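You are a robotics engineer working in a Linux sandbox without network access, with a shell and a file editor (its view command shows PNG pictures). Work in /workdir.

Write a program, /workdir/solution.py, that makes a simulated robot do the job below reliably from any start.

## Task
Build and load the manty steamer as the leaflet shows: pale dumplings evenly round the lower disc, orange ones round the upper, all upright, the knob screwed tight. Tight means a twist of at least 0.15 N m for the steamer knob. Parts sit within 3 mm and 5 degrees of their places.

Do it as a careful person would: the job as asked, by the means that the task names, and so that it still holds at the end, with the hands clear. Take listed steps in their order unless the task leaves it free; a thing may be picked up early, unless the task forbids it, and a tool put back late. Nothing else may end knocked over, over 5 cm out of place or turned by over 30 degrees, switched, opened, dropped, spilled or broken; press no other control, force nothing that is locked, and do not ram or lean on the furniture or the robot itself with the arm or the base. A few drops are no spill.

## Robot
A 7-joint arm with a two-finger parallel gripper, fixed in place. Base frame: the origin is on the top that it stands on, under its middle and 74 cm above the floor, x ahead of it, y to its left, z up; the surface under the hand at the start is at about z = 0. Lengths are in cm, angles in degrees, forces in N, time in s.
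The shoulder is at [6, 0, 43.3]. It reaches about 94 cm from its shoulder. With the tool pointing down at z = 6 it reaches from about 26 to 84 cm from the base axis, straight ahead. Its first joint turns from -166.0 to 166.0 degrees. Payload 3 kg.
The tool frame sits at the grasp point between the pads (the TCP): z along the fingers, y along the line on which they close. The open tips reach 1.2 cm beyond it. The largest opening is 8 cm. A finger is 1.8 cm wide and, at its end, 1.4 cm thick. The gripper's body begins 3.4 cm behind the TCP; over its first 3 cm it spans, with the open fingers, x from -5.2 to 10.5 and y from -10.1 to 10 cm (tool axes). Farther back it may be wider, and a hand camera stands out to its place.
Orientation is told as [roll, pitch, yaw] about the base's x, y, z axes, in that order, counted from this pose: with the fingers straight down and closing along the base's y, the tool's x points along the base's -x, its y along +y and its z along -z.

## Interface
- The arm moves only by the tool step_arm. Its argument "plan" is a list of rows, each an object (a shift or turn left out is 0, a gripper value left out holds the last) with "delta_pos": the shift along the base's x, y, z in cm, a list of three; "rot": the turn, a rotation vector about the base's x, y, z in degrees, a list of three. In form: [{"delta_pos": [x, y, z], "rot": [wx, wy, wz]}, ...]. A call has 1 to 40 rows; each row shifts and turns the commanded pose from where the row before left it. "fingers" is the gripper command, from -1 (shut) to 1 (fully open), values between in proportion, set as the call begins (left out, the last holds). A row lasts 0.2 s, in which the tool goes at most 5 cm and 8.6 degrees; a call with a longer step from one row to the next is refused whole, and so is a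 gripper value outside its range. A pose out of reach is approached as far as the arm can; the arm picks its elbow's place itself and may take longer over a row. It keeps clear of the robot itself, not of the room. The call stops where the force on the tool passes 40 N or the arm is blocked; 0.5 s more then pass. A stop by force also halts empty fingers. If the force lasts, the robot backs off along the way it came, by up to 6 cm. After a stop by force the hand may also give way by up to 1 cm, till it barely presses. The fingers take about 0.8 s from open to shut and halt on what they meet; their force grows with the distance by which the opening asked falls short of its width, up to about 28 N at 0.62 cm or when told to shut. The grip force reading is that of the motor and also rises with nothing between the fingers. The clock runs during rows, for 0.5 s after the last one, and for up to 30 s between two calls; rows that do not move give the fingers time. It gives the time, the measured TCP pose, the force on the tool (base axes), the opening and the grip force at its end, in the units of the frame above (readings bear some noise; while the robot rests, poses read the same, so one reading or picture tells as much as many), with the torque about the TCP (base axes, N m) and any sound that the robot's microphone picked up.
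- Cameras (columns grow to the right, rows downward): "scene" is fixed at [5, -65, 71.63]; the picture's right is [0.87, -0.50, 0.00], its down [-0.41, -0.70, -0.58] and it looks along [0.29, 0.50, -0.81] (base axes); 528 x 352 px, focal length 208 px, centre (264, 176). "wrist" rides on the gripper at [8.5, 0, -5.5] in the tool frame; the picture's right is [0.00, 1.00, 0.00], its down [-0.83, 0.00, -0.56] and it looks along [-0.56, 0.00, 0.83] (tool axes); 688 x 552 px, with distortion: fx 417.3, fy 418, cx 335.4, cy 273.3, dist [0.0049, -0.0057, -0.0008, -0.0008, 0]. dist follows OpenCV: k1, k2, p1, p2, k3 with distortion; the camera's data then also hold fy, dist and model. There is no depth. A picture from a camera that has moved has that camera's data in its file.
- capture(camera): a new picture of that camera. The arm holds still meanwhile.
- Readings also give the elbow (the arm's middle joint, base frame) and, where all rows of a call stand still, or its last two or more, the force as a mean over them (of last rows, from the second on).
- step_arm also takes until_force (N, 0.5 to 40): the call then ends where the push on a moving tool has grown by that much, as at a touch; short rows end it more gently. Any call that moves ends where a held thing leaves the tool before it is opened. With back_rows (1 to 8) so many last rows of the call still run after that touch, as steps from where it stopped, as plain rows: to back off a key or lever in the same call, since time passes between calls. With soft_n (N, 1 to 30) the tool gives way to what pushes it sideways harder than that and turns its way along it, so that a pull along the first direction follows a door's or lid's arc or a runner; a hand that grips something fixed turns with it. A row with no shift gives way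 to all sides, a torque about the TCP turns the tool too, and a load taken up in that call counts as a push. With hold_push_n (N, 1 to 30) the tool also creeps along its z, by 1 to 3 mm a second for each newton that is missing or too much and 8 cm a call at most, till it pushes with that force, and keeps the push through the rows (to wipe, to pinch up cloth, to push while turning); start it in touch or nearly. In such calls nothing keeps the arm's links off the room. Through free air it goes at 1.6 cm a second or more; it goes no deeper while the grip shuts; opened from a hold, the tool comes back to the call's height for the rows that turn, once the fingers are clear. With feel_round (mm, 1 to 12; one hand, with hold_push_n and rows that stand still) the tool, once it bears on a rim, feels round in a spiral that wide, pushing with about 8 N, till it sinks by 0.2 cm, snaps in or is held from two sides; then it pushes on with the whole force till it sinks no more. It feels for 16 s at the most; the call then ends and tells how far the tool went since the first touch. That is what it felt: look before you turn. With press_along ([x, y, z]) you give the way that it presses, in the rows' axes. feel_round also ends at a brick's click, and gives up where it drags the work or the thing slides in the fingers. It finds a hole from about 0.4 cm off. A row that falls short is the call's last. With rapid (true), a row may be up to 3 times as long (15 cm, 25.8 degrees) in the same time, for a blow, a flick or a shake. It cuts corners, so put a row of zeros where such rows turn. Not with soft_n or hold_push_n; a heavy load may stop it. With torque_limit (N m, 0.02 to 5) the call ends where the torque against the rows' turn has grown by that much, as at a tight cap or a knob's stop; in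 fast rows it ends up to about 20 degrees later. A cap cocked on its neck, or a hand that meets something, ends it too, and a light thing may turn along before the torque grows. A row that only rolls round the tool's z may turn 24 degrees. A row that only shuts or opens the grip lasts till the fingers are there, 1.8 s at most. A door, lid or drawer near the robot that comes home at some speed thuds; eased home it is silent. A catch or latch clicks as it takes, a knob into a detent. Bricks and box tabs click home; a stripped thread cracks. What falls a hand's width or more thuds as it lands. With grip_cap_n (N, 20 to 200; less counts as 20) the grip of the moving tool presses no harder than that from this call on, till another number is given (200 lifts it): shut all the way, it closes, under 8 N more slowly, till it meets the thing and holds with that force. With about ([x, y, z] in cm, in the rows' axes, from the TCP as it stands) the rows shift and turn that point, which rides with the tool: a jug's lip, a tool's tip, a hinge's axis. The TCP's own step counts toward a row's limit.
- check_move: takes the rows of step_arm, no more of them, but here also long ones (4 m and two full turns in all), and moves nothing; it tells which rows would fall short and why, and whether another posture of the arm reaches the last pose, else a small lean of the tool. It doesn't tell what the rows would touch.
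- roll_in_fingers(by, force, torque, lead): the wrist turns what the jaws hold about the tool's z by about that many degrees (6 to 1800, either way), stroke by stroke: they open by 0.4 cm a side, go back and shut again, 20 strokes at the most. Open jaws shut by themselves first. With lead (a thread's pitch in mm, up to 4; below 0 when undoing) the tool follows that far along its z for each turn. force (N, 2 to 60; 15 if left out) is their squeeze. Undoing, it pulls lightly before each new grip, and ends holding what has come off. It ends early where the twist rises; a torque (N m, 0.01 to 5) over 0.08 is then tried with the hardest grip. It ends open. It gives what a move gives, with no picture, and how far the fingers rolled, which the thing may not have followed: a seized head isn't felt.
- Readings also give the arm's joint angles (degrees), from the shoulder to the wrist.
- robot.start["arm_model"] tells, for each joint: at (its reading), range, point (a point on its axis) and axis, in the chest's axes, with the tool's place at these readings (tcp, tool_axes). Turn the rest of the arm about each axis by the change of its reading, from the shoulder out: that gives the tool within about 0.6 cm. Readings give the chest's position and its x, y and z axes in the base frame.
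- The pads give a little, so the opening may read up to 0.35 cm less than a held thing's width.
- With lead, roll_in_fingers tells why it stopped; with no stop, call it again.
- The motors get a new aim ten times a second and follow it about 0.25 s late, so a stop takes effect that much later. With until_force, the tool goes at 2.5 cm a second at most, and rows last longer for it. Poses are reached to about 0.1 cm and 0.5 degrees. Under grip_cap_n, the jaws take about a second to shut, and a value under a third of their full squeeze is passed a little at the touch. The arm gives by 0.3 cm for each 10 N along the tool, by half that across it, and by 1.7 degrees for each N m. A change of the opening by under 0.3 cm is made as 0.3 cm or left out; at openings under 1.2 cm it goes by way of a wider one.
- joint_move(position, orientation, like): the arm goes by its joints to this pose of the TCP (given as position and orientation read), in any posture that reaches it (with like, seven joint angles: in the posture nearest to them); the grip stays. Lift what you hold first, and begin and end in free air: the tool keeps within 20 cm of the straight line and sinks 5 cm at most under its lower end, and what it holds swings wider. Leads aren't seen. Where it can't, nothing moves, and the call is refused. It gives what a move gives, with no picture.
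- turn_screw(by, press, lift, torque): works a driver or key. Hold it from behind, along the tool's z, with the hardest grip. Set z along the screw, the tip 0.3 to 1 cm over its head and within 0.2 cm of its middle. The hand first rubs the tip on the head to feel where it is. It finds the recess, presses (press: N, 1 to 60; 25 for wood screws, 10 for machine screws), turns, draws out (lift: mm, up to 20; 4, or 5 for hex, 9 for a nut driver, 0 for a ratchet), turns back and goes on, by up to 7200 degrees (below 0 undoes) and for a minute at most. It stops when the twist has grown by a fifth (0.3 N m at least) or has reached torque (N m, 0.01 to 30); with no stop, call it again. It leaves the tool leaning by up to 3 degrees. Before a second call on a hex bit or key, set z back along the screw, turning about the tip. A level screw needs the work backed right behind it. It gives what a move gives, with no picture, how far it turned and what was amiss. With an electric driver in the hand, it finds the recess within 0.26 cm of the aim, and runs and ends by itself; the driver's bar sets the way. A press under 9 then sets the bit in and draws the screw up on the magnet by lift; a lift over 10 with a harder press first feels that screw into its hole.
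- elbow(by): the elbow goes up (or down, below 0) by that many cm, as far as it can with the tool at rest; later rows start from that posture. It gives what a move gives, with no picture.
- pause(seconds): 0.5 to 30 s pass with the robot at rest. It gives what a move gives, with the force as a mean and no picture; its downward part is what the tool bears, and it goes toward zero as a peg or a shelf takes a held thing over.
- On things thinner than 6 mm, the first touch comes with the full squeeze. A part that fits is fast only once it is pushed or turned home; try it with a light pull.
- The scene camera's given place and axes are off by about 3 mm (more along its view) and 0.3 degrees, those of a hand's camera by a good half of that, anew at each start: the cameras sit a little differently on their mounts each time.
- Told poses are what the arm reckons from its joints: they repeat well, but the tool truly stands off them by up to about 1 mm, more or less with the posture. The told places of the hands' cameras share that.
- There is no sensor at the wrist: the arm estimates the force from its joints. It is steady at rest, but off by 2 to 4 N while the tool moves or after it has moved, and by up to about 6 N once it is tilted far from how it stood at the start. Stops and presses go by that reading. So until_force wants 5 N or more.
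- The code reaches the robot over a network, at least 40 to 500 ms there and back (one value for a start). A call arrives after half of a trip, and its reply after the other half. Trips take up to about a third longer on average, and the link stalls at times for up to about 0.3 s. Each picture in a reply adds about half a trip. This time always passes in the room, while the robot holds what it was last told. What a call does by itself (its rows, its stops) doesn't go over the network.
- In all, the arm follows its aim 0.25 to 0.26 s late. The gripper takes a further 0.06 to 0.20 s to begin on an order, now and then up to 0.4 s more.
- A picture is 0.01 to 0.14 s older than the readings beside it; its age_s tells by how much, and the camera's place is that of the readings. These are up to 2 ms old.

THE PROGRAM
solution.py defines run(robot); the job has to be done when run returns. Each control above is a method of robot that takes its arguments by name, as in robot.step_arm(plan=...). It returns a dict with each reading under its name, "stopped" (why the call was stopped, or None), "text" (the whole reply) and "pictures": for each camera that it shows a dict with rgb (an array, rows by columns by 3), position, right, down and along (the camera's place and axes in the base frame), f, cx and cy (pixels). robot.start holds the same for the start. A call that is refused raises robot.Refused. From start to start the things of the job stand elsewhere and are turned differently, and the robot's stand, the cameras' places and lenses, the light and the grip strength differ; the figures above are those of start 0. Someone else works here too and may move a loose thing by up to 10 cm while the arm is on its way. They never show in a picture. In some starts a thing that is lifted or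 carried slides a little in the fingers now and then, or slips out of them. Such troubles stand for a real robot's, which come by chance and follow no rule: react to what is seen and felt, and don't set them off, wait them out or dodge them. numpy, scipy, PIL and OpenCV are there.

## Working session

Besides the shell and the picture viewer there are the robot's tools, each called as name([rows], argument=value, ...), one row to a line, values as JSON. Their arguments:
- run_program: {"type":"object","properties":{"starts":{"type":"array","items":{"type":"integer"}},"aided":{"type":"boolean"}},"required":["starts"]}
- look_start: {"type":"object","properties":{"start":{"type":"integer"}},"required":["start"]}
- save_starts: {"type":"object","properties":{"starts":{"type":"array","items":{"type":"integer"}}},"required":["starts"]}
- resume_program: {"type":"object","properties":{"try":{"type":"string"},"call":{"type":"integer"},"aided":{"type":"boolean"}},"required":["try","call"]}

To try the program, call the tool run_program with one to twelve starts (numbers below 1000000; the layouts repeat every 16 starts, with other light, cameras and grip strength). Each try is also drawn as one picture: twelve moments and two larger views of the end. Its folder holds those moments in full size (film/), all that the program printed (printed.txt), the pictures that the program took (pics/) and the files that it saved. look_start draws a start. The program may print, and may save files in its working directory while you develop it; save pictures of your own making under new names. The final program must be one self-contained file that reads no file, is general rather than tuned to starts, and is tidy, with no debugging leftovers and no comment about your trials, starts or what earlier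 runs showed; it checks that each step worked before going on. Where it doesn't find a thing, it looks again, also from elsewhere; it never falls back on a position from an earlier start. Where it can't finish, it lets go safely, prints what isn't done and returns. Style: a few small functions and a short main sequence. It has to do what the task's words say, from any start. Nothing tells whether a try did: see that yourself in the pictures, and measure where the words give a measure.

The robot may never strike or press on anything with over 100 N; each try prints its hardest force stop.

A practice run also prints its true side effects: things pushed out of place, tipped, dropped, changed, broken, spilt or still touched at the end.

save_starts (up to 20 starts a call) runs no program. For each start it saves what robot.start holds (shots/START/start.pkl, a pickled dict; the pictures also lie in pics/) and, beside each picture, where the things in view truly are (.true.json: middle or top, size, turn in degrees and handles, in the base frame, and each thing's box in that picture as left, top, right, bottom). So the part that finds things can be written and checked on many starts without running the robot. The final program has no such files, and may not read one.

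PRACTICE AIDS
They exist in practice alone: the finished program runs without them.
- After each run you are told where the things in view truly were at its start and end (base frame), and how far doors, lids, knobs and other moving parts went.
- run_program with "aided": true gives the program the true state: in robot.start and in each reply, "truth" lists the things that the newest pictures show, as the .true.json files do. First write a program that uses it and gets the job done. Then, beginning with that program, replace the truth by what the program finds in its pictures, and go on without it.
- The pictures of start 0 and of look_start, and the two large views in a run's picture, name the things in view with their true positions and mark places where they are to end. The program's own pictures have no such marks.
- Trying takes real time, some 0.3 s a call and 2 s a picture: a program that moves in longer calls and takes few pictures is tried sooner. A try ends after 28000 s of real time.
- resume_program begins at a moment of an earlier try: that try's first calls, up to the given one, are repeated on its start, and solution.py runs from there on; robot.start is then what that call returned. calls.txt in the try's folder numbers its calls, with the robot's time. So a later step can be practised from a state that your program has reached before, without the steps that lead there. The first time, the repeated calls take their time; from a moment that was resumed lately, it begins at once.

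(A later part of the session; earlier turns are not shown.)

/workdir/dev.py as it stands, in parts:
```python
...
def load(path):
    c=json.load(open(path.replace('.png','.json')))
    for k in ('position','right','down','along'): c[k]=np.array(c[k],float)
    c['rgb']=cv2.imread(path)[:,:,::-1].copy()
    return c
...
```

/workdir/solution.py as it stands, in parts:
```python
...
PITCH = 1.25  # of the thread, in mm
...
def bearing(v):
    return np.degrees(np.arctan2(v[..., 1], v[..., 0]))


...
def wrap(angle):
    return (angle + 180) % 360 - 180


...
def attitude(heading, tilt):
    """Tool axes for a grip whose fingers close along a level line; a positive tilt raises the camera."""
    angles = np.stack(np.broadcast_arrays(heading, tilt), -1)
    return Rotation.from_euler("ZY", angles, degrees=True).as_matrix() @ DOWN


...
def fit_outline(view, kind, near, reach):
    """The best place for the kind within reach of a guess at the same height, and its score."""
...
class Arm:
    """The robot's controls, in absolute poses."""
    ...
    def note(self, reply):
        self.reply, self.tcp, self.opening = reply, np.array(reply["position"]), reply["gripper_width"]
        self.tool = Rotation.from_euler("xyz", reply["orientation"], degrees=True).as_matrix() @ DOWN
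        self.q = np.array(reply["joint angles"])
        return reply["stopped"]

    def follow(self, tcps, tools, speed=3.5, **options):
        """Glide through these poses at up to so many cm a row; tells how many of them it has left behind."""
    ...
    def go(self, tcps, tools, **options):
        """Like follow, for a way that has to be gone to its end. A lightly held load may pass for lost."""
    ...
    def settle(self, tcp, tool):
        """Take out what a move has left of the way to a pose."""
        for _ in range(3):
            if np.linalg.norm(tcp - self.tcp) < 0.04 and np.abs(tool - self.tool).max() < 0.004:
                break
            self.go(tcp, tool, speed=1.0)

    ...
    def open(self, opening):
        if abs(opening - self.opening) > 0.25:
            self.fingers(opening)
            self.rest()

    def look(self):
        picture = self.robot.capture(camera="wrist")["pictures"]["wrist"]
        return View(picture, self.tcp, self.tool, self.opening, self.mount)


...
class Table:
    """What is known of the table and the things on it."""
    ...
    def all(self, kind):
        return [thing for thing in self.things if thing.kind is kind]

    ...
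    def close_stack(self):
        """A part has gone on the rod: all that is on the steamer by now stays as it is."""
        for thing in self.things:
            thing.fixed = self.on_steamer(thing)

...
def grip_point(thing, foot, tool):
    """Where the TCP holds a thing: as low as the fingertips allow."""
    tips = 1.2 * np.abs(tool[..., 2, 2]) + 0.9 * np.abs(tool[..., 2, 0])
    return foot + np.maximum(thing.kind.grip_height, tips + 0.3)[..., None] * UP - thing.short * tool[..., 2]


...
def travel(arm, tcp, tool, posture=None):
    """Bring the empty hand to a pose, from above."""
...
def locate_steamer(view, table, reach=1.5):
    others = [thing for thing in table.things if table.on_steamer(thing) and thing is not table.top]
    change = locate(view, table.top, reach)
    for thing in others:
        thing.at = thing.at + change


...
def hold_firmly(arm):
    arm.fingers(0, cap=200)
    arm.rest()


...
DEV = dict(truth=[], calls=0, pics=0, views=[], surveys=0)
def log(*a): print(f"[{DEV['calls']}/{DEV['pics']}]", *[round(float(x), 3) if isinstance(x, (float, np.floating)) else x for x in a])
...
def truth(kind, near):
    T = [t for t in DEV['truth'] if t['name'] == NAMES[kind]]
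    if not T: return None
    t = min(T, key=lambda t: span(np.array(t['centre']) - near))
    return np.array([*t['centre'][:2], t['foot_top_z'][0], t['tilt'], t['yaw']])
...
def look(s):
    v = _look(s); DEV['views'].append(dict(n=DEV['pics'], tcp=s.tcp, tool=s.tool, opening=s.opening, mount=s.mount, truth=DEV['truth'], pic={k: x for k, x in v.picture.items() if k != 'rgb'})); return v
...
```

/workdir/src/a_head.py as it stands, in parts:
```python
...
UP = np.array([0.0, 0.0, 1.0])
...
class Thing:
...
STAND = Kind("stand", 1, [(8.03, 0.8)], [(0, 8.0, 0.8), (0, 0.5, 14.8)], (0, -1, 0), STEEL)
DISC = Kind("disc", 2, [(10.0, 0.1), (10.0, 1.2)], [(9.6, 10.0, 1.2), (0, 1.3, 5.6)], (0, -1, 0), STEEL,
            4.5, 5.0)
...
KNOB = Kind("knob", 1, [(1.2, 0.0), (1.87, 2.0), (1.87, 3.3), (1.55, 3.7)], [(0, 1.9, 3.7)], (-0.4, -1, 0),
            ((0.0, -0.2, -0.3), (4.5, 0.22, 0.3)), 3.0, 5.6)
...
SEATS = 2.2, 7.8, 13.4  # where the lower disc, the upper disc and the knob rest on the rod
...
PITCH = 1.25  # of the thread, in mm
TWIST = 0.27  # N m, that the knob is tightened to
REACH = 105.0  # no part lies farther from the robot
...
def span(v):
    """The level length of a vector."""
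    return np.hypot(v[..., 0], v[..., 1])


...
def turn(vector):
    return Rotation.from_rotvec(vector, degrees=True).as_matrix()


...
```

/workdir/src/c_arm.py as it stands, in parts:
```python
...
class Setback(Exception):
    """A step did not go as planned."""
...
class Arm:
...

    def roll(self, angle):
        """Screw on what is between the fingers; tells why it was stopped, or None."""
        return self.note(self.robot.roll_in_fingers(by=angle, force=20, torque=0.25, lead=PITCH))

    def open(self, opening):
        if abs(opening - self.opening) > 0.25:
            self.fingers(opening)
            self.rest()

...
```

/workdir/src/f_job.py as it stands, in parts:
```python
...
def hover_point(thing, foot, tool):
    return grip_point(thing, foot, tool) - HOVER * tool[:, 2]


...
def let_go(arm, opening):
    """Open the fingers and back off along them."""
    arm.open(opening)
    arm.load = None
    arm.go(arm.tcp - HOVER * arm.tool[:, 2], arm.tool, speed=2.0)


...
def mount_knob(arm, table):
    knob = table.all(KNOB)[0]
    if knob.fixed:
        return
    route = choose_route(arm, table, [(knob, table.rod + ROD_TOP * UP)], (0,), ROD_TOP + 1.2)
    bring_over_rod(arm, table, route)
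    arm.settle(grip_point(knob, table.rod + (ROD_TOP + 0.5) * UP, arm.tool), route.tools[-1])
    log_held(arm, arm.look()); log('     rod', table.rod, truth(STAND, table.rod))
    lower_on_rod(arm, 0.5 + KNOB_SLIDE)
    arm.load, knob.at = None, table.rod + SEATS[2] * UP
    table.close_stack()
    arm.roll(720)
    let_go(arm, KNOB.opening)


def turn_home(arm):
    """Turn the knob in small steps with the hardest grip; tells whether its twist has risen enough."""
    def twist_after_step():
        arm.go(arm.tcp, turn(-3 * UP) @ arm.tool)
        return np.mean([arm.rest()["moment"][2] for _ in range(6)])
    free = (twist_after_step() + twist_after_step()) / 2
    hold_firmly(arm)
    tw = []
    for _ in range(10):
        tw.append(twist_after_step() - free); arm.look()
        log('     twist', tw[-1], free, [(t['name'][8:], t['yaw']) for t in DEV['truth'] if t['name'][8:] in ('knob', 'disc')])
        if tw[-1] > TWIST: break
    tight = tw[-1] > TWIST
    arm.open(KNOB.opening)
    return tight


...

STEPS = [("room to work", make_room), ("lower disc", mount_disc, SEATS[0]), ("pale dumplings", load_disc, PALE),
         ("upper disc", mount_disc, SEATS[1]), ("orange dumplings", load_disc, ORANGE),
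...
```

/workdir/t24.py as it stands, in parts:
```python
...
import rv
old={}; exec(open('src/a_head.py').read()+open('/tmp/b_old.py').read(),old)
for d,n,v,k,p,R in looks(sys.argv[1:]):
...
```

View /workdir/runs/027_start10/film.png

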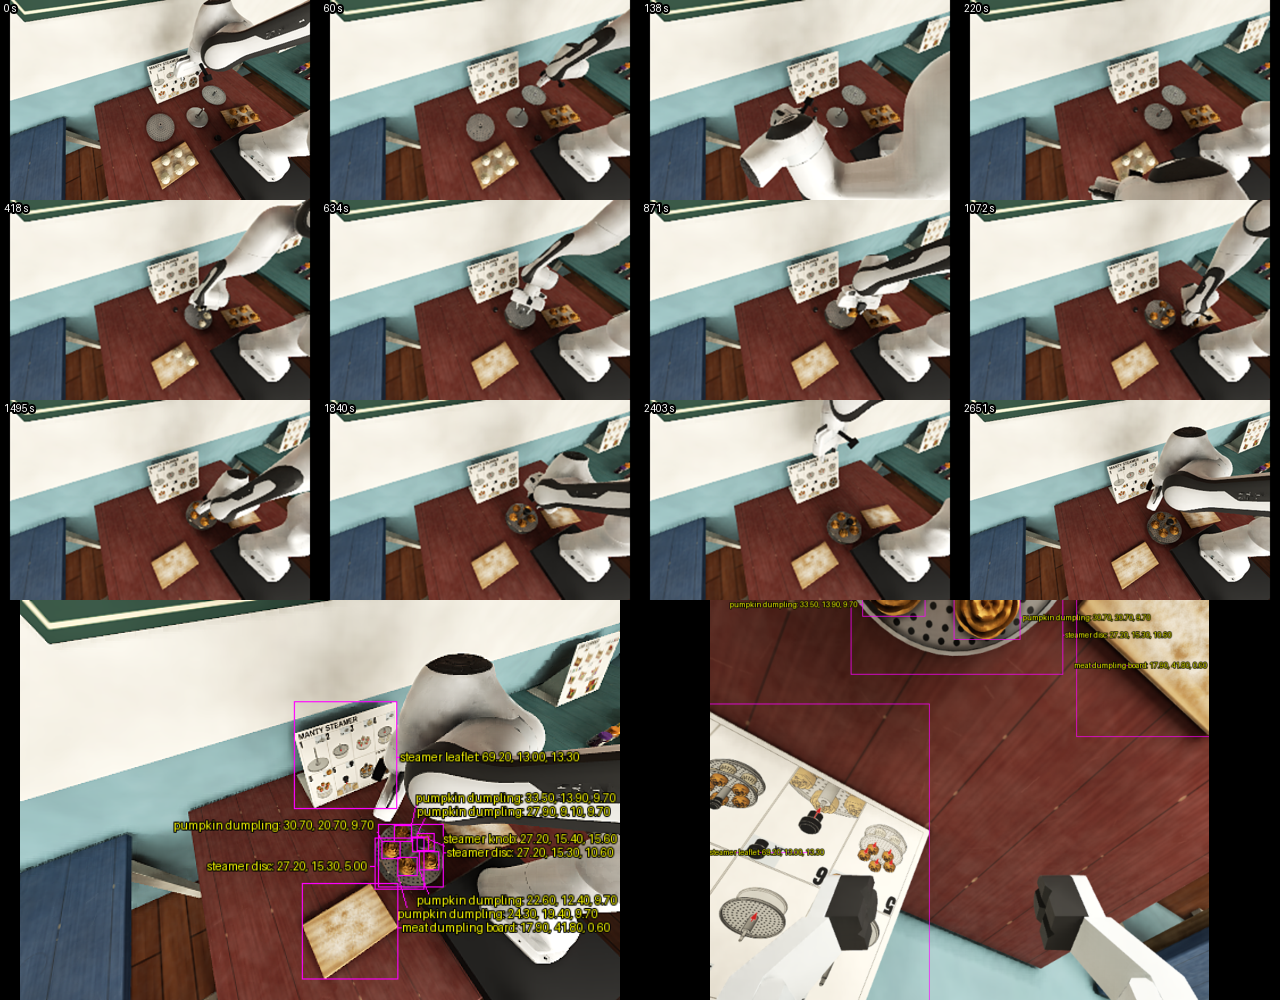

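```bash
cd /workdir; cat > t29.py <<'E'
import json,glob,numpy as np
for s in range(16):
    T=[]
    for f in glob.glob(f'shots/{s}/**/*.true.json',recursive=True):
        d=json.load(open(f)); T+= d if isinstance(d,list) else d.get('things',[])
    st=[t for t in T if t['name']=='steamer stand'][0]; c=st['centre']
    print(s,c,round(float(np.hypot(c[0]-6,c[1])),1))
E
python t29.py
cat > exp5.py <<'E'
def _run(robot):
    arm = Arm(robot)
    def st(tag):
        log(tag, arm.tcp, arm.reply['orientation'], arm.reply['contact_force'], np.round(arm.q), arm.reply['elbow'])
    st('start')
    for d in (-90, 90, -170, 170):
        log(d, robot.r.check_move(plan=[{'rot': [0, 0, d / 10]}] * 10)['text'][:300])
    for k in range(6):
        arm.note(robot.roll_in_fingers(by=60, force=20, torque=0.25, lead=PITCH)); st('roll')
E
cat src/[a-z]_*.py exp5.py > solution.py
```

```text
0 [52.9, -18.7, 7.4] 50.5
1 [55.0, -16.1, 7.4] 51.6
2 [52.9, 26.9, 7.4] 54.1
3 [53.9, 24.1, 7.4] 53.6
4 [48.1, 21.7, 7.4] 47.4
5 [55.7, -17.4, 7.4] 52.7
6 [56.6, -18.9, 7.4] 54.0
7 [41.2, -3.6, 7.4] 35.4
8 [52.6, -17.3, 7.4] 49.7
9 [52.7, 25.6, 7.4] 53.3
10 [36.2, 11.6, 7.4] 32.4
11 [54.7, -17.1, 7.4] 51.6
12 [55.4, -17.5, 7.4] 52.4
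13 [56.5, -17.9, 7.4] 53.6
14 [51.0, 25.1, 7.4] 51.5
15 [50.6, 24.7, 7.4] 51.0
```

resume_program(try="027_start10", call=788, aided=true)

```text
start 10: the program ran to its end; ended at 1422 s after 10 calls; force stops 1, the hardest at 40 N; side effects: none; picture: runs/028_start10/film.png
truly, at the start (base frame, cm): steamer stand middle [36.2, 11.6, 7.4], turned -117.0 degrees; steamer disc middle [41.5, 39.9, 2.8], turned -82.0 degrees; meat dumpling middle [14.2, 50.2, 3.1], turned -88.0 degrees; meat dumpling middle [14.3, 41.6, 3.1], turned -38.0 degrees; meat dumpling middle [15.0, 33.0, 3.1], turned 12.0 degrees; meat dumpling middle [21.4, 46.2, 3.1], turned 62.0 degrees; meat dumpling middle [21.7, 37.5, 3.1], turned 112.0 degrees; steamer disc middle [46.5, -13.7, 2.8], turned -86.0 degrees; pumpkin dumpling middle [21.0, -8.7, 2.8], turned -102.0 degrees; pumpkin dumpling middle [19.0, -17.1, 2.8], turned -52.0 degrees; pumpkin dumpling middle [17.5, -25.6, 2.8], turned -2.0 degrees; pumpkin dumpling middle [27.1, -14.4, 2.8], turned 48.0 degrees; pumpkin dumpling middle [25.2, -22.9, 2.8], turned 98.0 degrees; steamer knob middle [17.7, 9.5, 1.9], turned -119.0 degrees; steamer leaflet middle [69.2, 13.0, 13.3], turned -90.0 degrees
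truly, at the end (base frame, cm): steamer disc middle [32.8, 11.1, 5.0], turned -143.0 degrees; steamer disc middle [32.8, 11.1, 10.6], turned -80.0 degrees; pumpkin dumpling middle [39.1, 10.8, 9.7], turned -49.0 degrees; pumpkin dumpling middle [35.0, 16.9, 9.7], turned 51.0 degrees; pumpkin dumpling middle [27.9, 15.1, 9.7], turned -5.0 degrees; pumpkin dumpling middle [34.4, 5.1, 9.7], turned 16.0 degrees; pumpkin dumpling middle [27.6, 7.7, 9.7], turned -16.0 degrees; steamer knob middle [32.8, 11.1, 15.8], turned 90.0 degrees; pumpkin dumpling board middle [22.6, -17.8, 0.6], turned -102.0 degrees; steamer leaflet middle [69.2, 13.0, 13.3], turned -90.0 degrees; meat dumpling board middle [17.9, 41.8, 0.6], turned -88.0 degrees
```

```bash
cd /workdir; grep -v "^$" runs/028_start10/printed.txt | cut -c1-330
```

```text
[0/0] start [36.   11.76 16.55] [0.0, 0.1, 20.7] [-1.3, 2.2, 1.0] [ 20.   4.   1. 169.  -0.   8.   1.] [15.6, 3.7, 74.28]
[0/0] -90 every row is in reach
[0/0] 90 every row is in reach
[0/0] -170 every row is in reach
[0/0] 170 every row is in reach
[1/0]       > roll_in_fingers None ['fingers rolled: 60.0', 'strokes: 1']
[1/0] roll [35.99 11.68 16.56] [0.1, 0.1, -39.0] [-0.5, 1.3, 0.3] [ 28.   4.  -6. 169.   4.   7.  57.] [15.51, 4.09, 74.3]
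[2/0]       > roll_in_fingers None ['fingers rolled: 60.0', 'strokes: 1']
[2/0] roll [35.99 11.69 16.62] [0.1, 0.1, -99.3] [-1.5, 1.0, 0.7] [ 38.   4. -15. 169.   8.   7. 115.] [15.2, 4.59, 74.29]
[3/0]       > roll_in_fingers None ['fingers rolled: 60.0', 'strokes: 2']
[3/0] roll [35.44 11.57 16.71] [0.0, 0.1, -98.5] [-1.1, 1.2, 0.4] [ 83.   6. -53. 168.  32.   9.  98.] [13.49, 7.5, 74.19]
[4/0]       > roll_in_fingers None ['fingers rolled: 60.0', 'strokes: 2']
[4/0] roll [34.13 11.49 16.92] [0.2, 0.5, -112.8] [0.0, 2.9, 1.0] [ 88.   3. -59. 172.  22.   7. 120.] [13.32, 5.51, 74.71]
[5/0]       > roll_in_fingers the force on the tool passed its limit at 40 N (the readings are from after the stop); the commanded pose is now the measured one ['fingers rolled: 0.0', 'strokes: 0']
[5/0] roll [33.83 11.48 16.89] [-0.1, 0.4, -112.8] [-2.0, 0.5, 1.4] [ 93.   3. -63. 172.  25.   7. 118.] [13.11, 5.8, 74.71]
[6/0]       > roll_in_fingers None ['fingers rolled: 60.0', 'strokes: 2']
[6/0] roll [32.84 11.24 15.88] [0.5, 0.5, -117.7] [-1.3, 1.4, 1.5] [ 78.   6. -42. 171.  47.   6. 107.] [13.3, 8.29, 73.99]
```

```bash
cd /workdir; cat > exp5.py <<'E'
def _run(robot):
    arm = Arm(robot)
    def st(tag):
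        log(tag, arm.tcp, arm.reply['contact_force'], np.round(arm.q))
    def yaws():
        arm.look(); return [(t['name'][8:], t['yaw'], t['centre']) for t in DEV['truth'] if t['name'][8:] in ('knob', 'disc')][1:]
    def mz(n=3):
        r = []
        for _ in range(n):
            arm.note(robot.r.pause(seconds=2)); r.append(arm.reply['moment'][2])
        return r
    st('start')
    grip, h = arm.tcp.copy(), bearing(arm.tcp - arm.model.shoulder)
    def to(heading):
        now = bearing(arm.tool[:, 1]) - 90
        hs = np.linspace(now, heading, 6)[1:] if abs(wrap(heading - now)) > 100 else [heading]
        hs = now + np.linspace(0, 1, 6)[1:] * (wrap(heading - h - 45) - wrap(now - h - 45))
        arm.go(np.tile(grip, (5, 1)), attitude(hs, 0)); arm.settle(grip, attitude(heading, 0))
    for k in range(14):
        to(h + 115); st('back')
        stopped = arm.note(robot.roll_in_fingers(by=140, force=20, torque=0.25, lead=PITCH)); st('roll')
        grip[2] -= 140 / 3600 * PITCH
        if stopped: break
    log(yaws())
    for k in range(5):
        to(h + 60)
        hold_firmly(arm)
        arm.go(grip, attitude(h + 60 - 8, 0))
        a = mz(); y = yaws(); w = arm.opening
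        arm.open(5.0); b = mz()
        log('TW', a, b, np.mean(a) - np.mean(b), w, y, yaws()[-1][1])
E
cat src/[a-z]_*.py exp5.py > solution.py; sed -n 710,718p runs/027_start2/calls.txt
```

```text
710 1059.3 s step_arm
711 1061.5 s joint_move
712 1063.3 s step_arm
713 1063.4 s capture
714 1067.3 s step_arm
715 1131.5 s roll_in_fingers
716 1176.8 s roll_in_fingers
717 1178.0 s step_arm
718 1178.8 s step_arm
```

resume_program(try="027_start10", call=788, aided=true)

```text
start 10: the program ran to its end; ended at 1722 s after 129 calls; force stops 1, the hardest at 40 N; side effects: none; picture: runs/029_start10/film.png
truly, at the start (base frame, cm): steamer stand middle [36.2, 11.6, 7.4], turned -117.0 degrees; steamer disc middle [41.5, 39.9, 2.8], turned -82.0 degrees; meat dumpling middle [14.2, 50.2, 3.1], turned -88.0 degrees; meat dumpling middle [14.3, 41.6, 3.1], turned -38.0 degrees; meat dumpling middle [15.0, 33.0, 3.1], turned 12.0 degrees; meat dumpling middle [21.4, 46.2, 3.1], turned 62.0 degrees; meat dumpling middle [21.7, 37.5, 3.1], turned 112.0 degrees; steamer disc middle [46.5, -13.7, 2.8], turned -86.0 degrees; pumpkin dumpling middle [21.0, -8.7, 2.8], turned -102.0 degrees; pumpkin dumpling middle [19.0, -17.1, 2.8], turned -52.0 degrees; pumpkin dumpling middle [17.5, -25.6, 2.8], turned -2.0 degrees; pumpkin dumpling middle [27.1, -14.4, 2.8], turned 48.0 degrees; pumpkin dumpling middle [25.2, -22.9, 2.8], turned 98.0 degrees; steamer knob middle [17.7, 9.5, 1.9], turned -119.0 degrees; steamer leaflet middle [69.2, 13.0, 13.3], turned -90.0 degrees
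truly, at the end (base frame, cm): steamer disc middle [35.6, 9.0, 5.0], turned -154.0 degrees; steamer disc middle [35.6, 9.1, 10.6], turned -91.0 degrees; pumpkin dumpling middle [41.7, 7.6, 9.7], turned -60.0 degrees; pumpkin dumpling middle [38.9, 14.3, 9.7], turned 40.0 degrees; pumpkin dumpling middle [31.6, 13.9, 9.7], turned -16.0 degrees; pumpkin dumpling middle [36.0, 2.9, 9.7], turned 5.0 degrees; pumpkin dumpling middle [29.9, 6.8, 9.7], turned -27.0 degrees; steamer knob middle [35.6, 9.0, 15.4], turned 107.0 degrees; steamer leaflet middle [69.2, 13.0, 13.3], turned -90.0 degrees; pumpkin dumpling board middle [22.6, -17.8, 0.6], turned -102.0 degrees; meat dumpling board middle [17.9, 41.8, 0.6], turned -88.0 degrees
```

resume_program(try="027_start2", call=714, aided=true)

```text
start 2: the program ran to its end; ended at 1403 s after 133 calls; force stops 0; side effects: none; picture: runs/030_start2/film.png
truly, at the start (base frame, cm): steamer stand middle [52.9, 26.9, 7.4], turned 31.0 degrees; steamer disc middle [24.0, 28.4, 2.8], turned 19.0 degrees; meat dumpling middle [18.1, -0.1, 3.1], turned -2.0 degrees; meat dumpling middle [26.7, -0.6, 3.1], turned 48.0 degrees; meat dumpling middle [35.4, -0.7, 3.1], turned 98.0 degrees; meat dumpling middle [22.7, 6.8, 3.1], turned 148.0 degrees; meat dumpling middle [31.4, 6.4, 3.1], turned -162.0 degrees; steamer disc middle [77.0, 37.2, 2.8], turned 2.0 degrees; pumpkin dumpling middle [73.8, 3.0, 2.8], turned 21.0 degrees; pumpkin dumpling middle [81.9, 5.9, 2.8], turned 71.0 degrees; pumpkin dumpling middle [89.9, 9.2, 2.8], turned 121.0 degrees; pumpkin dumpling middle [75.3, 11.2, 2.8], turned 171.0 degrees; pumpkin dumpling middle [83.5, 14.2, 2.8], turned -139.0 degrees; steamer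 knob middle [48.5, 7.3, 1.9], turned -30.0 degrees; meat dumpling board middle [26.9, 3.0, 0.6], turned -2.0 degrees; pumpkin dumpling board middle [80.6, 9.2, 0.6], turned 21.0 degrees
truly, at the end (base frame, cm): steamer disc middle [52.9, 26.9, 5.0], turned -20.0 degrees; steamer disc middle [52.9, 27.0, 10.6], turned 39.0 degrees; pumpkin dumpling middle [58.3, 30.0, 9.7], turned 5.0 degrees; pumpkin dumpling middle [51.7, 33.1, 9.7], turned 108.0 degrees; pumpkin dumpling middle [46.8, 27.7, 9.7], turned 113.0 degrees; pumpkin dumpling middle [57.5, 22.8, 9.7], turned 140.0 degrees; pumpkin dumpling middle [50.4, 21.5, 9.7], turned -95.0 degrees; steamer knob middle [52.9, 26.9, 15.2], turned -40.0 degrees; steamer leaflet middle [52.0, 59.2, 13.3], turned 0.0 degrees; pumpkin dumpling board middle [80.6, 9.2, 0.6], turned 21.0 degrees; meat dumpling board middle [26.9, 3.0, 0.6], turned -2.0 degrees
```

```bash
cd /workdir; grep -v "^$" runs/029_start10/printed.txt | grep -v "None \['fingers rolled: 140.0', 'strokes: 1" | cut -c1-250; echo; grep -v "^$" runs/030_start2/printed.txt | grep -v "None \['fingers rolled: 140.0', 'strokes: 1" | tail -12 | cut -c1-250
```

```text
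[0/0] start [36.   11.76 16.55] [-1.3, 2.2, 1.0] [ 20.   4.   1. 169.  -0.   8.   1.]
[4/0] back [35.96 11.74 16.56] [-0.7, 0.9, 1.1] [   2.    4.   17.  169.  -11.    8. -107.]
[5/0]       > roll_in_fingers None ['fingers rolled: 140.0', 'strokes: 2']
[5/0] roll [36.1  11.68 16.59] [-1.3, 0.4, 1.3] [ 22.   4.  -1. 169.  -0.   7.  25.]
[9/0] back [36.06 11.72 16.49] [-1.8, 1.6, 0.8] [  -3.    4.   21.  168.  -10.    8. -108.]
[10/0]       > roll_in_fingers None ['fingers rolled: 140.0', 'strokes: 2']
[10/0] roll [36.02 11.68 16.45] [-2.6, 2.1, -0.2] [ 20.   4.   1. 169.   1.   7.  24.]
[14/0] back [35.96 11.76 16.46] [-1.2, 1.8, 1.4] [  -4.    4.   21.  169.  -13.    7. -106.]
[15/0]       > roll_in_fingers None ['fingers rolled: 140.0', 'strokes: 2']
[15/0] roll [36.09 11.67 16.41] [-1.0, 2.0, 1.1] [ 19.   4.   2. 169.   0.   7.  24.]
[17/0] back [36.02 11.77 16.41] [-0.5, 0.8, -0.3] [  -5.    5.   22.  168.  -14.    7. -106.]
[18/0]       > roll_in_fingers None ['fingers rolled: 140.0', 'strokes: 2']
[18/0] roll [36.06 11.68 16.34] [1.3, 1.7, 0.5] [ 20.   4.   1. 169.  -0.   7.  25.]
[19/0] back [36.01 11.74 16.33] [0.7, 0.2, -0.6] [  -4.    5.   21.  168.  -16.    7. -104.]
[20/0]       > roll_in_fingers None ['fingers rolled: 140.0', 'strokes: 2']
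[20/0] roll [36.03 11.66 16.27] [0.5, 0.5, 0.1] [ 20.   5.   1. 169.  -1.   7.  26.]
[23/0] back [36.03 11.75 16.32] [-1.6, 1.0, 1.1] [  -6.    5.   23.  168.  -16.    8. -104.]
[24/0]       > roll_in_fingers None ['fingers rolled: 140.0', 'strokes: 2']
[24/0] roll [36.02 11.68 16.39] [-2.2, 3.1, 0.1] [ 17.   4.   4. 169.  -1.   7.  25.]
[28/0] back [35.98 11.8  16.22] [-0.8, 0.8, 0.7] [  -9.    6.   26.  168.  -19.    8. -101.]
[29/0]       > roll_in_fingers None ['fingers rolled: 140.0', 'strokes: 2']
[29/0] roll [36.05 11.68 16.23] [-0.3, 1.7, 0.4] [ 15.   5.   5. 168.  -1.   7.  25.]
[33/0] back [36.03 11.81 16.21] [-1.7, 2.4, 1.7] [ -12.    6.   28.  168.  -21.    8. -100.]
[34/0]       > roll_in_fingers None ['fingers rolled: 140.0', 'strokes: 2']
[34/0] roll [35.56 11.62 16.19] [-1.0, 3.0, 1.3] [ 15.   4.   5. 169.  -4.   6.  28.]
[38/0] back [36.03 11.74 16.18] [-0.7, 2.2, 2.0] [ -13.    6.   28.  168.  -22.    8. -100.]
[39/0]       > roll_in_fingers None ['fingers rolled: 140.0', 'strokes: 2']
[39/0] roll [34.7  12.09 16.26] [0.0, 1.5, 0.9] [ 13.   4.   8. 170.  -5.   6.  30.]
[41/0] back [36.01 11.73 16.12] [-1.1, 3.4, 1.1] [-16.   6.  30. 168. -26.   8. -97.]
[42/0]       > roll_in_fingers None ['fingers rolled: 140.0', 'strokes: 2']
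[42/0] roll [33.7  12.72 15.4 ] [-1.4, 1.1, 2.3] [ 14.   6.   8. 171. -10.   4.  35.]
[43/0] back [36.01 11.76 16.04] [-1.1, 1.1, -0.1] [-20.   7.  34. 167. -29.   8. -95.]
[44/0]       > roll_in_fingers the force on the tool passed its limit at 40 N (the readings are from after the stop); the commanded pose is now the measured one ['fingers rolled: 140.0', 'strokes: 2']
[44/0] roll [34.1  12.23 15.34] [-1.2, 1.8, 0.6] [ 22.   6.  -1. 171.  -8.   2.  34.]
[45/1] [('disc', -95.0, [34.7, 12.1, 10.6]), ('knob', 97.0, [34.8, 12.1, 15.4])]
[56/3] TW [-0.16, -0.12, -0.22] [-0.18, -0.18, -0.2] 0.02 3.49 [('disc', -93.0, [35.7, 10.5, 10.6]), ('knob', 121.0, [35.8, 10.5, 15.4])] 121.0
[66/5] TW [-0.06, -0.19, -0.13] [0.04, 0.03, 0.03] -0.16 3.46 [('disc', -92.0, [35.6, 10.4, 10.6]), ('knob', 115.0, [35.6, 10.4, 15.4])] 116.0
[77/7] TW [-0.16, -0.17, -0.24] [-0.21, -0.19, -0.21] 0.013 3.18 [('disc', -91.0, [35.6, 10.1, 10.6]), ('knob', 106.0, [35.6, 10.0, 15.4])] 106.0
[88/9] TW [-0.08, -0.08, -0.07] [-0.05, -0.07, -0.07] -0.013 0.0 [('disc', -91.0, [35.6, 9.1, 10.6]), ('knob', 124.0, [35.6, 9.1, 15.4])] 113.0
[99/11] TW [0.03, 0.04, 0.06] [-0.07, -0.06, -0.06] 0.107 0.0 [('disc', -91.0, [35.6, 9.1, 10.6]), ('knob', 108.0, [35.6, 9.0, 15.4])] 107.0

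[44/0] back [52.86 27.04 16.17] [-1.0, -0.1, -0.6] [ -3.  31.  30. 127. -32.  30. -93.]
[45/0]       > roll_in_fingers None ['fingers rolled: 140.0', 'strokes: 2']
[45/0] roll [53.01 26.96 16.12] [-0.6, 0.7, 0.0] [ 25.  26.   4. 128.  -4.  25.  28.]
[46/0] back [52.95 27.01 16.13] [0.4, 1.1, -0.6] [ -3.  31.  30. 127. -32.  30. -93.]
[47/0]       > roll_in_fingers the twist at the wrist rose to the torque asked for ['fingers rolled: 42.0', 'strokes: 2']
[47/0] roll [52.93 26.93 16.08] [0.7, 0.2, -0.1] [  0.  30.  27. 127. -28.  29. -78.]
[48/1] [('disc', 40.0, [53.0, 27.0, 10.6]), ('knob', -25.0, [52.9, 27.0, 15.2])]
[59/3] TW [0.12, -0.05, 0.16] [-0.03, -0.04, -0.03] 0.11 3.75 [('disc', 40.0, [53.0, 27.0, 10.6]), ('knob', -31.0, [52.9, 27.0, 15.2])] -31.0
[70/5] TW [0.23, 0.21, 0.09] [-0.03, -0.03, -0.03] 0.207 3.7 [('disc', 39.0, [52.9, 27.0, 10.6]), ('knob', -37.0, [52.9, 27.0, 15.2])] -37.0
[81/7] TW [0.06, 0.09, 0.04] [-0.01, -0.01, -0.01] 0.073 3.7 [('disc', 39.0, [52.9, 27.0, 10.6]), ('knob', -38.0, [52.9, 26.9, 15.2])] -38.0
[92/9] TW [0.5, 0.2, 0.18] [0.16, 0.15, 0.16] 0.137 3.7 [('disc', 39.0, [52.9, 27.0, 10.6]), ('knob', -39.0, [52.9, 26.9, 15.2])] -39.0
[103/11] TW [0.16, 0.06, 0.24] [0.05, 0.04, 0.04] 0.11 3.7 [('disc', 39.0, [52.9, 27.0, 10.6]), ('knob', -40.0, [52.9, 26.9, 15.2])] -40.0
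```

```bash
cd /workdir; cat > exp5.py <<'E'
def _run(robot):
    arm = Arm(robot)
    def st(tag):
        log(tag, arm.tcp, round(wrap(bearing(arm.tool[:, 1]) - 90 - h)), arm.reply['contact_force'], arm.reply['moment'][2], np.round(arm.q), arm.opening, (arm.reply['stopped'] or '')[:60])
    def yaws():
        arm.look(); return [(t['name'][8:], t['yaw'], t['centre']) for t in DEV['truth'] if t['name'][8:] in ('knob', 'disc')][1:]
    def mz(n=1):
        r = []
        for _ in range(n):
            arm.note(robot.r.pause(seconds=1)); r.append(arm.reply['moment'][2])
        return r
    grip, h = arm.tcp.copy(), bearing(arm.tcp - arm.model.shoulder)
    st('start')
    def to(heading, **k):
        now = bearing(arm.tool[:, 1]) - 90
        hs = now + np.linspace(0, 1, 6)[1:] * (wrap(heading - h - 45) - wrap(now - h - 45))
        arm.follow(np.tile(grip, (5, 1)), attitude(hs, 0), **k)
    arm.robot = robot.r
    n = 0
    for k in range(16):
        arm.open(4.8); to(h + 105); arm.settle(grip, attitude(h + 105, 0))
        hold_firmly(arm)
        grip[2] -= 120 / 3600 * PITCH
        to(h - 15, torque_limit=0.2); st('roll')
        if arm.reply['stopped']:
            a = mz(3); y = yaws(); arm.open(4.8); b = mz()
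            log('TW', a, b, np.mean(a) - np.mean(b), y)
            n += 1
            if n > 4: break
    log(yaws())
    for k in range(3):
        arm.open(4.8); to(h + 60); arm.settle(grip, attitude(h + 60, 0))
        hold_firmly(arm)
        to(h + 30, torque_limit=0.4); st('hard')
        a = mz(3); y = yaws(); arm.open(4.8); b = mz()
        log('TW', a, b, np.mean(a) - np.mean(b), y)
E
cat src/[a-z]_*.py exp5.py > solution.py; sed -n 816,822p runs/027_start13/calls.txt
```

```text
816 1188.7 s joint_move
817 1190.4 s step_arm
818 1190.5 s capture
819 1194.3 s step_arm
820 1262.3 s roll_in_fingers
821 1310.5 s roll_in_fingers
822 1311.6 s step_arm
```

resume_program(try="027_start10", call=788, aided=true)

```text
start 10: the program ran to its end; ended at 1783 s after 192 calls; force stops 1, the hardest at 40 N; side effects: none; picture: runs/031_start10/film.png
truly, at the start (base frame, cm): steamer stand middle [36.2, 11.6, 7.4], turned -117.0 degrees; steamer disc middle [41.5, 39.9, 2.8], turned -82.0 degrees; meat dumpling middle [14.2, 50.2, 3.1], turned -88.0 degrees; meat dumpling middle [14.3, 41.6, 3.1], turned -38.0 degrees; meat dumpling middle [15.0, 33.0, 3.1], turned 12.0 degrees; meat dumpling middle [21.4, 46.2, 3.1], turned 62.0 degrees; meat dumpling middle [21.7, 37.5, 3.1], turned 112.0 degrees; steamer disc middle [46.5, -13.7, 2.8], turned -86.0 degrees; pumpkin dumpling middle [21.0, -8.7, 2.8], turned -102.0 degrees; pumpkin dumpling middle [19.0, -17.1, 2.8], turned -52.0 degrees; pumpkin dumpling middle [17.5, -25.6, 2.8], turned -2.0 degrees; pumpkin dumpling middle [27.1, -14.4, 2.8], turned 48.0 degrees; pumpkin dumpling middle [25.2, -22.9, 2.8], turned 98.0 degrees; steamer knob middle [17.7, 9.5, 1.9], turned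 -119.0 degrees; steamer leaflet middle [69.2, 13.0, 13.3], turned -90.0 degrees
truly, at the end (base frame, cm): steamer disc middle [36.1, 11.8, 5.0], turned -147.0 degrees; steamer disc middle [36.1, 11.8, 10.6], turned -84.0 degrees; pumpkin dumpling middle [42.3, 11.1, 9.7], turned -53.0 degrees; pumpkin dumpling middle [38.7, 17.4, 9.7], turned 47.0 degrees; pumpkin dumpling middle [31.4, 16.1, 9.7], turned -9.0 degrees; pumpkin dumpling middle [37.3, 5.7, 9.7], turned 13.0 degrees; pumpkin dumpling middle [30.7, 8.8, 9.7], turned -20.0 degrees; steamer knob middle [36.0, 11.8, 15.2], turned 41.0 degrees; steamer leaflet middle [69.2, 13.0, 13.3], turned -90.0 degrees; pumpkin dumpling board middle [22.6, -17.8, 0.6], turned -102.0 degrees; meat dumpling board middle [17.9, 41.8, 0.6], turned -88.0 degrees
```

resume_program(try="027_start2", call=714, aided=true)

```text
start 2: the program ran to its end; ended at 1253 s after 120 calls; force stops 0; side effects: none; picture: runs/032_start2/film.png
truly, at the start (base frame, cm): steamer stand middle [52.9, 26.9, 7.4], turned 31.0 degrees; steamer disc middle [24.0, 28.4, 2.8], turned 19.0 degrees; meat dumpling middle [18.1, -0.1, 3.1], turned -2.0 degrees; meat dumpling middle [26.7, -0.6, 3.1], turned 48.0 degrees; meat dumpling middle [35.4, -0.7, 3.1], turned 98.0 degrees; meat dumpling middle [22.7, 6.8, 3.1], turned 148.0 degrees; meat dumpling middle [31.4, 6.4, 3.1], turned -162.0 degrees; steamer disc middle [77.0, 37.2, 2.8], turned 2.0 degrees; pumpkin dumpling middle [73.8, 3.0, 2.8], turned 21.0 degrees; pumpkin dumpling middle [81.9, 5.9, 2.8], turned 71.0 degrees; pumpkin dumpling middle [89.9, 9.2, 2.8], turned 121.0 degrees; pumpkin dumpling middle [75.3, 11.2, 2.8], turned 171.0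 degrees; pumpkin dumpling middle [83.5, 14.2, 2.8], turned -139.0 degrees; steamer knob middle [48.5, 7.3, 1.9], turned -30.0 degrees; meat dumpling board middle [26.9, 3.0, 0.6], turned -2.0 degrees; pumpkin dumpling board middle [80.6, 9.2, 0.6], turned 21.0 degrees
truly, at the end (base frame, cm): steamer disc middle [53.0, 27.0, 5.0], turned -20.0 degrees; steamer disc middle [53.0, 27.0, 10.6], turned 40.0 degrees; pumpkin dumpling middle [58.3, 30.1, 9.7], turned 6.0 degrees; pumpkin dumpling middle [51.6, 33.1, 9.7], turned 108.0 degrees; pumpkin dumpling middle [46.8, 27.6, 9.7], turned 113.0 degrees; pumpkin dumpling middle [57.5, 22.9, 9.7], turned 141.0 degrees; pumpkin dumpling middle [50.5, 21.5, 9.7], turned -94.0 degrees; steamer knob middle [52.9, 27.0, 15.6], turned -125.0 degrees; steamer leaflet middle [52.0, 59.2, 13.3], turned 0.0 degrees; pumpkin dumpling board middle [80.6, 9.2, 0.6], turned 21.0 degrees; meat dumpling board middle [26.9, 3.0, 0.6], turned -2.0 degrees
```

```bash
cd /workdir; grep -v "^$" runs/031_start10/printed.txt | cut -c1-220; echo; grep -v "^$" runs/032_start2/printed.txt | cut -c1-220
```

```text
[0/0] start [36.   11.76 16.55] -1 [-1.3, 2.2, 1.0] -0.21 [ 20.   4.   1. 169.  -0.   8.   1.] 5.69 
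[0/0] roll [36.06 11.68 16.55] -15 [0.0, -3.5, 1.6] 0.03 [ 21.   4.   0. 169.   1.   7.  15.] 3.7 
[0/0] roll [36.04 11.69 16.45] -15 [-2.3, -3.0, 0.6] -0.18 [ 22.   4.  -0. 169.  -0.   7.  15.] 3.7 
[0/0] roll [36.06 11.71 16.38] -15 [3.4, -1.0, 0.4] -0.1 [ 20.   4.   0. 169.  -2.   7.  16.] 3.67 
[0/0] roll [36.08 11.73 16.42] 8 [-1.1, 0.2, -0.6] -0.06 [ 16.   4.   5. 169.  -2.   7.  -6.] 3.71 stopped in row 21: the torque grew by the amount asked; the 
[0/0] TW [-0.08, -0.08, -0.07] [-0.04] -0.037 []
[0/0] roll [36.09 11.72 16.34] -15 [3.2, 1.0, 0.6] -0.04 [ 19.   4.   2. 169.  -0.   7.  15.] 3.7 
[0/0] roll [36.1  11.75 16.29] -15 [2.8, -3.0, 0.7] 0.04 [ 20.   5.   1. 169.  -2.   6.  17.] 3.67 
[0/0] roll [36.08 11.72 16.27] -15 [2.2, -0.9, 1.4] -0.08 [ 21.   5.   0. 169.  -1.   6.  16.] 3.71 
[0/0] roll [36.15 11.71 16.12] -15 [2.1, 0.6, -1.2] -0.11 [ 21.   5.   0. 168.  -0.   6.  15.] 3.68 
[0/0] roll [36.06 11.75 16.23] 29 [-1.6, 1.9, 1.2] -0.15 [ 11.   5.   9. 169.  -5.   7. -26.] 3.67 stopped in row 17: the torque grew by the amount asked; the 
[0/0] TW [-0.16, -0.18, -0.2] [-0.16] -0.02 []
[0/0] roll [35.92 11.75 16.1 ] -15 [-1.6, -0.2, 1.8] -0.14 [ 20.   5.   1. 169.  -1.   6.  16.] 3.71 
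[0/0] roll [36.04 11.89 16.08] -15 [-5.7, 2.9, 1.0] -0.09 [ 21.   5.  -0. 169.  -4.   6.  18.] 3.68 
[0/0] roll [36.01 11.76 16.12] 92 [-8.0, 2.1, 16.9] -0.05 [ -2.   6.  18. 168. -17.   7. -79.] 3.68 stopped in row 7: the torque grew by the amount asked; the c
[0/0] TW [-0.11, -0.18, -0.12] [-0.13] -0.007 []
[0/0] roll [35.92 11.84 16.  ] -15 [-5.2, 2.5, 0.3] -0.11 [ 21.   5.  -0. 169.  -3.   6.  18.] 3.7 
[0/0] roll [35.98 11.8  15.99] -14 [-4.0, 5.2, 1.2] -0.1 [ 20.   5.   1. 169.  -2.   6.  16.] 3.67 
[0/0] roll [35.89 11.7  15.92] -15 [-5.5, 3.1, 1.2] -0.06 [ 20.   5.   1. 169.  -2.   6.  17.] 3.7 
[0/0] roll [36.09 11.72 15.83] -8 [-1.0, 1.5, -0.8] -0.49 [ 18.   6.   2. 168.  -5.   6.  12.] 3.7 stopped in row 25: the torque grew by the amount asked; the 
[0/0] TW [-0.26, -0.22, 0.11] [-0.2] 0.077 []
[0/0] []
[0/0] hard [36.01 11.82 15.85] 53 [-9.1, 0.1, 18.3] -0.04 [  3.   6.  14. 168. -14.   6. -43.] 3.7 stopped in row 4: the torque grew by the amount asked; the c
[0/0] TW [-0.09, -0.21, -0.2] [-0.15] -0.017 []
[0/0] hard [35.98 11.78 15.9 ] 58 [0.3, 4.8, 0.2] -0.27 [  2.   6.  16. 168. -14.   6. -48.] 3.67 stopped in row 3: the torque grew by the amount asked; the c
[0/0] TW [-0.2, 0.01, -0.38] [-0.18] -0.01 []
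[0/0] hard [36.09 11.77 15.82] 31 [2.2, 1.8, -4.1] 0.04 [  9.   6.  10. 168. -12.   6. -22.] 3.66 
[0/0] TW [0.3, -0.36, -0.13] [-0.19] 0.127 []

[0/0] start [52.92 27.01 16.6 ] 0 [1.2, -0.2, -0.1] 0.06 [ 31.  26.  -1. 128.   0.  26.   0.] 5.72 
[0/0] roll [52.95 26.97 16.55] -15 [-4.0, -3.6, 1.1] 0.06 [ 32.  26.  -2. 128.   2.  26.  14.] 3.7 
[0/0] roll [52.97 26.98 16.47] -14 [0.0, -1.0, 0.2] 0.21 [ 30.  26.  -0. 128.  -0.  26.  14.] 3.7 stopped in row 26: the torque grew by the amount asked; the 
[0/0] TW [0.21, 0.21, 0.22] [0.24] -0.027 []
[0/0] roll [52.91 26.95 16.5 ] 19 [0.9, -1.1, -0.2] 0.06 [ 22.  26.   7. 128.  -7.  26. -14.] 3.75 stopped in row 19: the torque grew by the amount asked; the 
[0/0] TW [0.06, 0.06, 0.05] [0.03] 0.027 []
[0/0] roll [52.91 26.99 16.45] 59 [-0.2, -0.4, 0.0] 0.08 [ 13.  27.  15. 128. -16.  27. -48.] 3.73 stopped in row 12: the torque grew by the amount asked; the 
[0/0] TW [0.08, 0.07, 0.07] [0.05] 0.023 []
[0/0] roll [52.89 26.98 16.44] 91 [-0.1, 0.7, -0.3] 0.1 [  6.  28.  22. 127. -22.  28. -76.] 3.73 stopped in row 7: the torque grew by the amount asked; the c
[0/0] TW [0.1, 0.1, 0.1] [0.1] 0.0 []
[0/0] roll [52.9  26.98 16.33] 101 [-0.9, 0.2, 0.3] 0.11 [  4.  29.  23. 128. -24.  28. -84.] 3.7 stopped in row 5: the torque grew by the amount asked; the c
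[0/0] TW [0.1, 0.1, 0.1] [0.08] 0.02 []
[0/0] []
[0/0] hard [52.96 27.02 16.4 ] 30 [-0.5, -0.5, 1.9] 0.06 [ 18.  26.  10. 128. -11.  26. -22.] 3.7 
[0/0] TW [0.05, 0.04, 0.04] [0.07] -0.027 []
[0/0] hard [52.88 26.93 16.39] 30 [-2.0, -3.9, 0.9] 0.05 [ 18.  26.  11. 128. -11.  26. -23.] 3.75 
[0/0] TW [0.04, 0.03, 0.04] [0.04] -0.003 []
[0/0] hard [52.96 27.01 16.37] 30 [0.0, -0.4, -0.1] -0.03 [ 18.  27.  11. 128. -11.  26. -22.] 3.73 
[0/0] TW [-0.03, -0.04, -0.03] [-0.06] 0.027 []
```

```bash
cd /workdir; python - <<'E'
import re
p='src/f_job.py'; s=open(p).read()
a=s.index('def turn_home(arm):'); b=s.index('STEPS = [')
s=s[:a]+'''def screw_stroke(arm, grip, heading):
    """Give the knob one stroke from this heading, and a hard turn more if it resists; tells whether it did."""
    arm.open(KNOB.opening)
    arm.go(grip, attitude(heading, 0))
    arm.settle(grip, attitude(heading, 0))
    stopped = arm.note(arm.robot.roll_in_fingers(by=STROKE, force=20, torque=TWIST, lead=PITCH))
    log('     stroke', arm.tcp - grip, np.round(arm.q), stopped)
    if stopped and "twist" not in stopped or span(arm.tcp - grip) > 0.4:
        raise Setback(stopped or "the hand has drawn the steamer aside")
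    if stopped:
        hold_firmly(arm)
        arm.go(arm.tcp, turn(-16 * UP) @ arm.tool)
        arm.look(); log('     hard', [(t['name'][8:], t['yaw']) for t in DEV['truth'] if t['name'][8:] in ('knob', 'disc')])
    return bool(stopped)


def tighten_knob(arm, table):
    knob = table.all(KNOB)[0]
    heading = bearing(knob.at - arm.model.shoulder) + 0.7 * STROKE
    tool = attitude(heading - STROKE / 2, 0)
    arm.open(KNOB.opening)
    travel(arm, hover_point(knob, knob.at, tool), tool)
    locate_steamer(arm.look(), table)
    grip, resisted = grip_point(knob, knob.at, tool) + 0.2 * UP, 0
    arm.go(grip, tool, speed=1.0, until_force=8)
    for _ in range(32):
        resisted = resisted + 1 if screw_stroke(arm, grip, heading) else 0
        if resisted == 2:
            break
    let_go(arm, KNOB.opening)
    view = arm.look()
    locate_steamer(view, table)
    at, score = fit_outline(view, KNOB, knob.at, 1.0)
    log('KNOB', resisted, at - knob.at, score, truth(KNOB, knob.at))
    if resisted < 2 or span(at - knob.at) > 0.3:
        raise Setback("the knob isn't home")


'''+s[b:]
s=s.replace('''    arm.load, knob.at = None, table.rod + SEATS[2] * UP
    table.close_stack()
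    arm.roll(720)
''','''    knob.at = table.rod + SEATS[2] * UP
    table.close_stack()
''')
open(p,'w').write(s)
p='src/c_arm.py'; s=open(p).read()
a=s.index('    def roll(self'); b=s.index('    def open(self')
s=s[:a]+s[b:]
open(p,'w').write(s)
p='src/a_head.py'; s=open(p).read()
s=s.replace("TWIST = 0.27  # N m, that the knob is tightened to","STROKE = 100  # how far the knob is turned with one grip\nTWIST = 0.25  # N m, at which the knob counts as seated")
open(p,'w').write(s)
E
cat > exp6.py <<'E'
def _run(robot):
    arm, table = Arm(robot), Table()
    rod = arm.tcp * [1, 1, 0]
    table.things = [Thing(STAND, rod, True), Thing(DISC, rod + SEATS[0] * UP, True), Thing(DISC, rod + SEATS[1] * UP, True), Thing(KNOB, rod + SEATS[2] * UP, True)]
    let_go(arm, KNOB.opening)
    calibrate_saved(arm)
    tighten_knob(arm, table)
def calibrate_saved(arm):
    import glob
    best = None
    for f in glob.glob('/workdir/runs/027_start*/views.pkl'):
        v = pickle.load(open(f, 'rb'))
        for w in v[20:]:
            if np.linalg.norm(w['tcp'] - (arm.tcp - 6 * UP)) < 1.0: best = w['mount']
    log('mount', best)
    if best is not None: arm.mount = best
E
cat src/[a-z]_*.py exp6.py > solution.py; grep -v "^$" runs/027_start13/printed.txt | sed -n '/^\[399/,/^\[470/p' | cut -c1-200 | grep -v "seen pale"
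```

```text
[399/53]   seen disc 1.0 [ 56.48 -17.87   2.2 ] err [-0.12  0.03  0.  ] [  0. -98.]
[399/53] RING pale dumpling [0.14 0.17 0.07 0.17 0.07] [0.11, 0.24, 0.02, 0.16, 0.16]
[402/53] route disc [ 82.59 -34.04   0.  ] [ 56.48 -17.87   7.8 ] t50 h-165>-105 l20 c9 0.0
[405/54]   seen disc 1.0 [ 56.52 -17.84   2.21] err [-0.08  0.06  0.01] [  0. -98.]
[411/55]   seen disc 1.0 [ 82.69 -34.08   0.02] err [-0.01  0.02  0.02] [  0. -44.]
[419/55]       > step_arm stopped in row 6: the held thing left the tool; the commanded pose is now the measured one []
Setback: stopped in row 6: the held thing left the tool; the commanded pose is now the measured one
[420/55] SETBACK stopped in row 6: the held thing left the tool; the commanded pose is now the measured one
[430/56]   seen disc 1.0 [ 56.45 -17.88   2.2 ] err [-0.15  0.02 -0.  ] [  0. -98.]
[455/68] found disc [(0.96, 81.1, -34.5, 0.0), (0.72, 56.3, -17.7, 0.0)]
[455/68] found knob [(0.91, 53.0, -37.8, 0.0)]
[455/68] found orange dumpling [(0.91, 62.7, -52.0, 1.2), (0.91, 62.7, -52.0, 1.2), (0.91, 62.7, -52.0, 1.2), (0.91, 67.8, -45.1, 1.2), (0.91, 67.8, -45.1, 1.2), (0.9, 41.5, -37.9, 1.2), (0.9, 41.5, -
[455/68] found pale dumpling [(0.81, 52.9, -12.8, 2.5), (0.81, 52.9, -12.8, 2.5), (0.81, 52.9, -12.8, 2.5), (0.79, 60.3, -13.1, 2.5), (0.79, 60.3, -13.1, 2.5), (0.79, 60.3, -13.1, 2.5), (0.78, 50.6, -
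[458/69]   seen disc 1.0 [ 56.49 -17.88   2.22] err [-0.11  0.02  0.02] [  0. -98.]
[458/69] RING pale dumpling [0.06 0.13 0.16 0.06 0.16] [0.02, 0.11, 0.16, 0.16, 0.24]
[461/69] route disc [ 81.13 -34.5    0.  ] [ 56.49 -17.88   7.8 ] t50 h-158>-105 l20 c8 0.0
[464/70]   seen disc 1.0 [ 56.55 -17.83   2.17] err [-0.05  0.07 -0.03] [  0. -98.]
[470/71]   seen disc 1.0 [ 81.24 -34.55   0.03] err [0.04 0.05 0.03] [  0. -46.]
```

resume_program(try="027_start10", call=781, aided=true)

```text
start 10: the program ran to its end; ended at 1652 s after 96 calls; force stops 0; side effects: none; picture: runs/033_start10/film.png
truly, at the start (base frame, cm): steamer stand middle [36.2, 11.6, 7.4], turned -117.0 degrees; steamer disc middle [41.5, 39.9, 2.8], turned -82.0 degrees; meat dumpling middle [14.2, 50.2, 3.1], turned -88.0 degrees; meat dumpling middle [14.3, 41.6, 3.1], turned -38.0 degrees; meat dumpling middle [15.0, 33.0, 3.1], turned 12.0 degrees; meat dumpling middle [21.4, 46.2, 3.1], turned 62.0 degrees; meat dumpling middle [21.7, 37.5, 3.1], turned 112.0 degrees; steamer disc middle [46.5, -13.7, 2.8], turned -86.0 degrees; pumpkin dumpling middle [21.0, -8.7, 2.8], turned -102.0 degrees; pumpkin dumpling middle [19.0, -17.1, 2.8], turned -52.0 degrees; pumpkin dumpling middle [17.5, -25.6, 2.8], turned -2.0 degrees; pumpkin dumpling middle [27.1, -14.4, 2.8], turned 48.0 degrees; pumpkin dumpling middle [25.2, -22.9, 2.8], turned 98.0 degrees; steamer knob middle [17.7, 9.5, 1.9], turned -119.0 degrees; steamer leaflet middle [69.2, 13.0, 13.3], turned -90.0 degrees
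truly, at the end (base frame, cm): steamer disc middle [35.5, 11.9, 5.0], turned -120.0 degrees; steamer disc middle [35.5, 11.9, 10.6], turned -57.0 degrees; pumpkin dumpling middle [41.4, 14.0, 9.7], turned -26.0 degrees; pumpkin dumpling middle [35.3, 18.1, 9.7], turned 74.0 degrees; pumpkin dumpling middle [29.4, 13.6, 9.7], turned 18.0 degrees; pumpkin dumpling middle [39.3, 7.0, 9.7], turned 39.0 degrees; pumpkin dumpling middle [32.1, 6.8, 9.7], turned 7.0 degrees; steamer knob middle [35.5, 11.8, 15.3], turned -86.0 degrees; steamer leaflet middle [69.2, 13.0, 13.3], turned -90.0 degrees; pumpkin dumpling board middle [22.6, -17.8, 0.6], turned -102.0 degrees; meat dumpling board middle [17.9, 41.8, 0.6], turned -88.0 degrees
```

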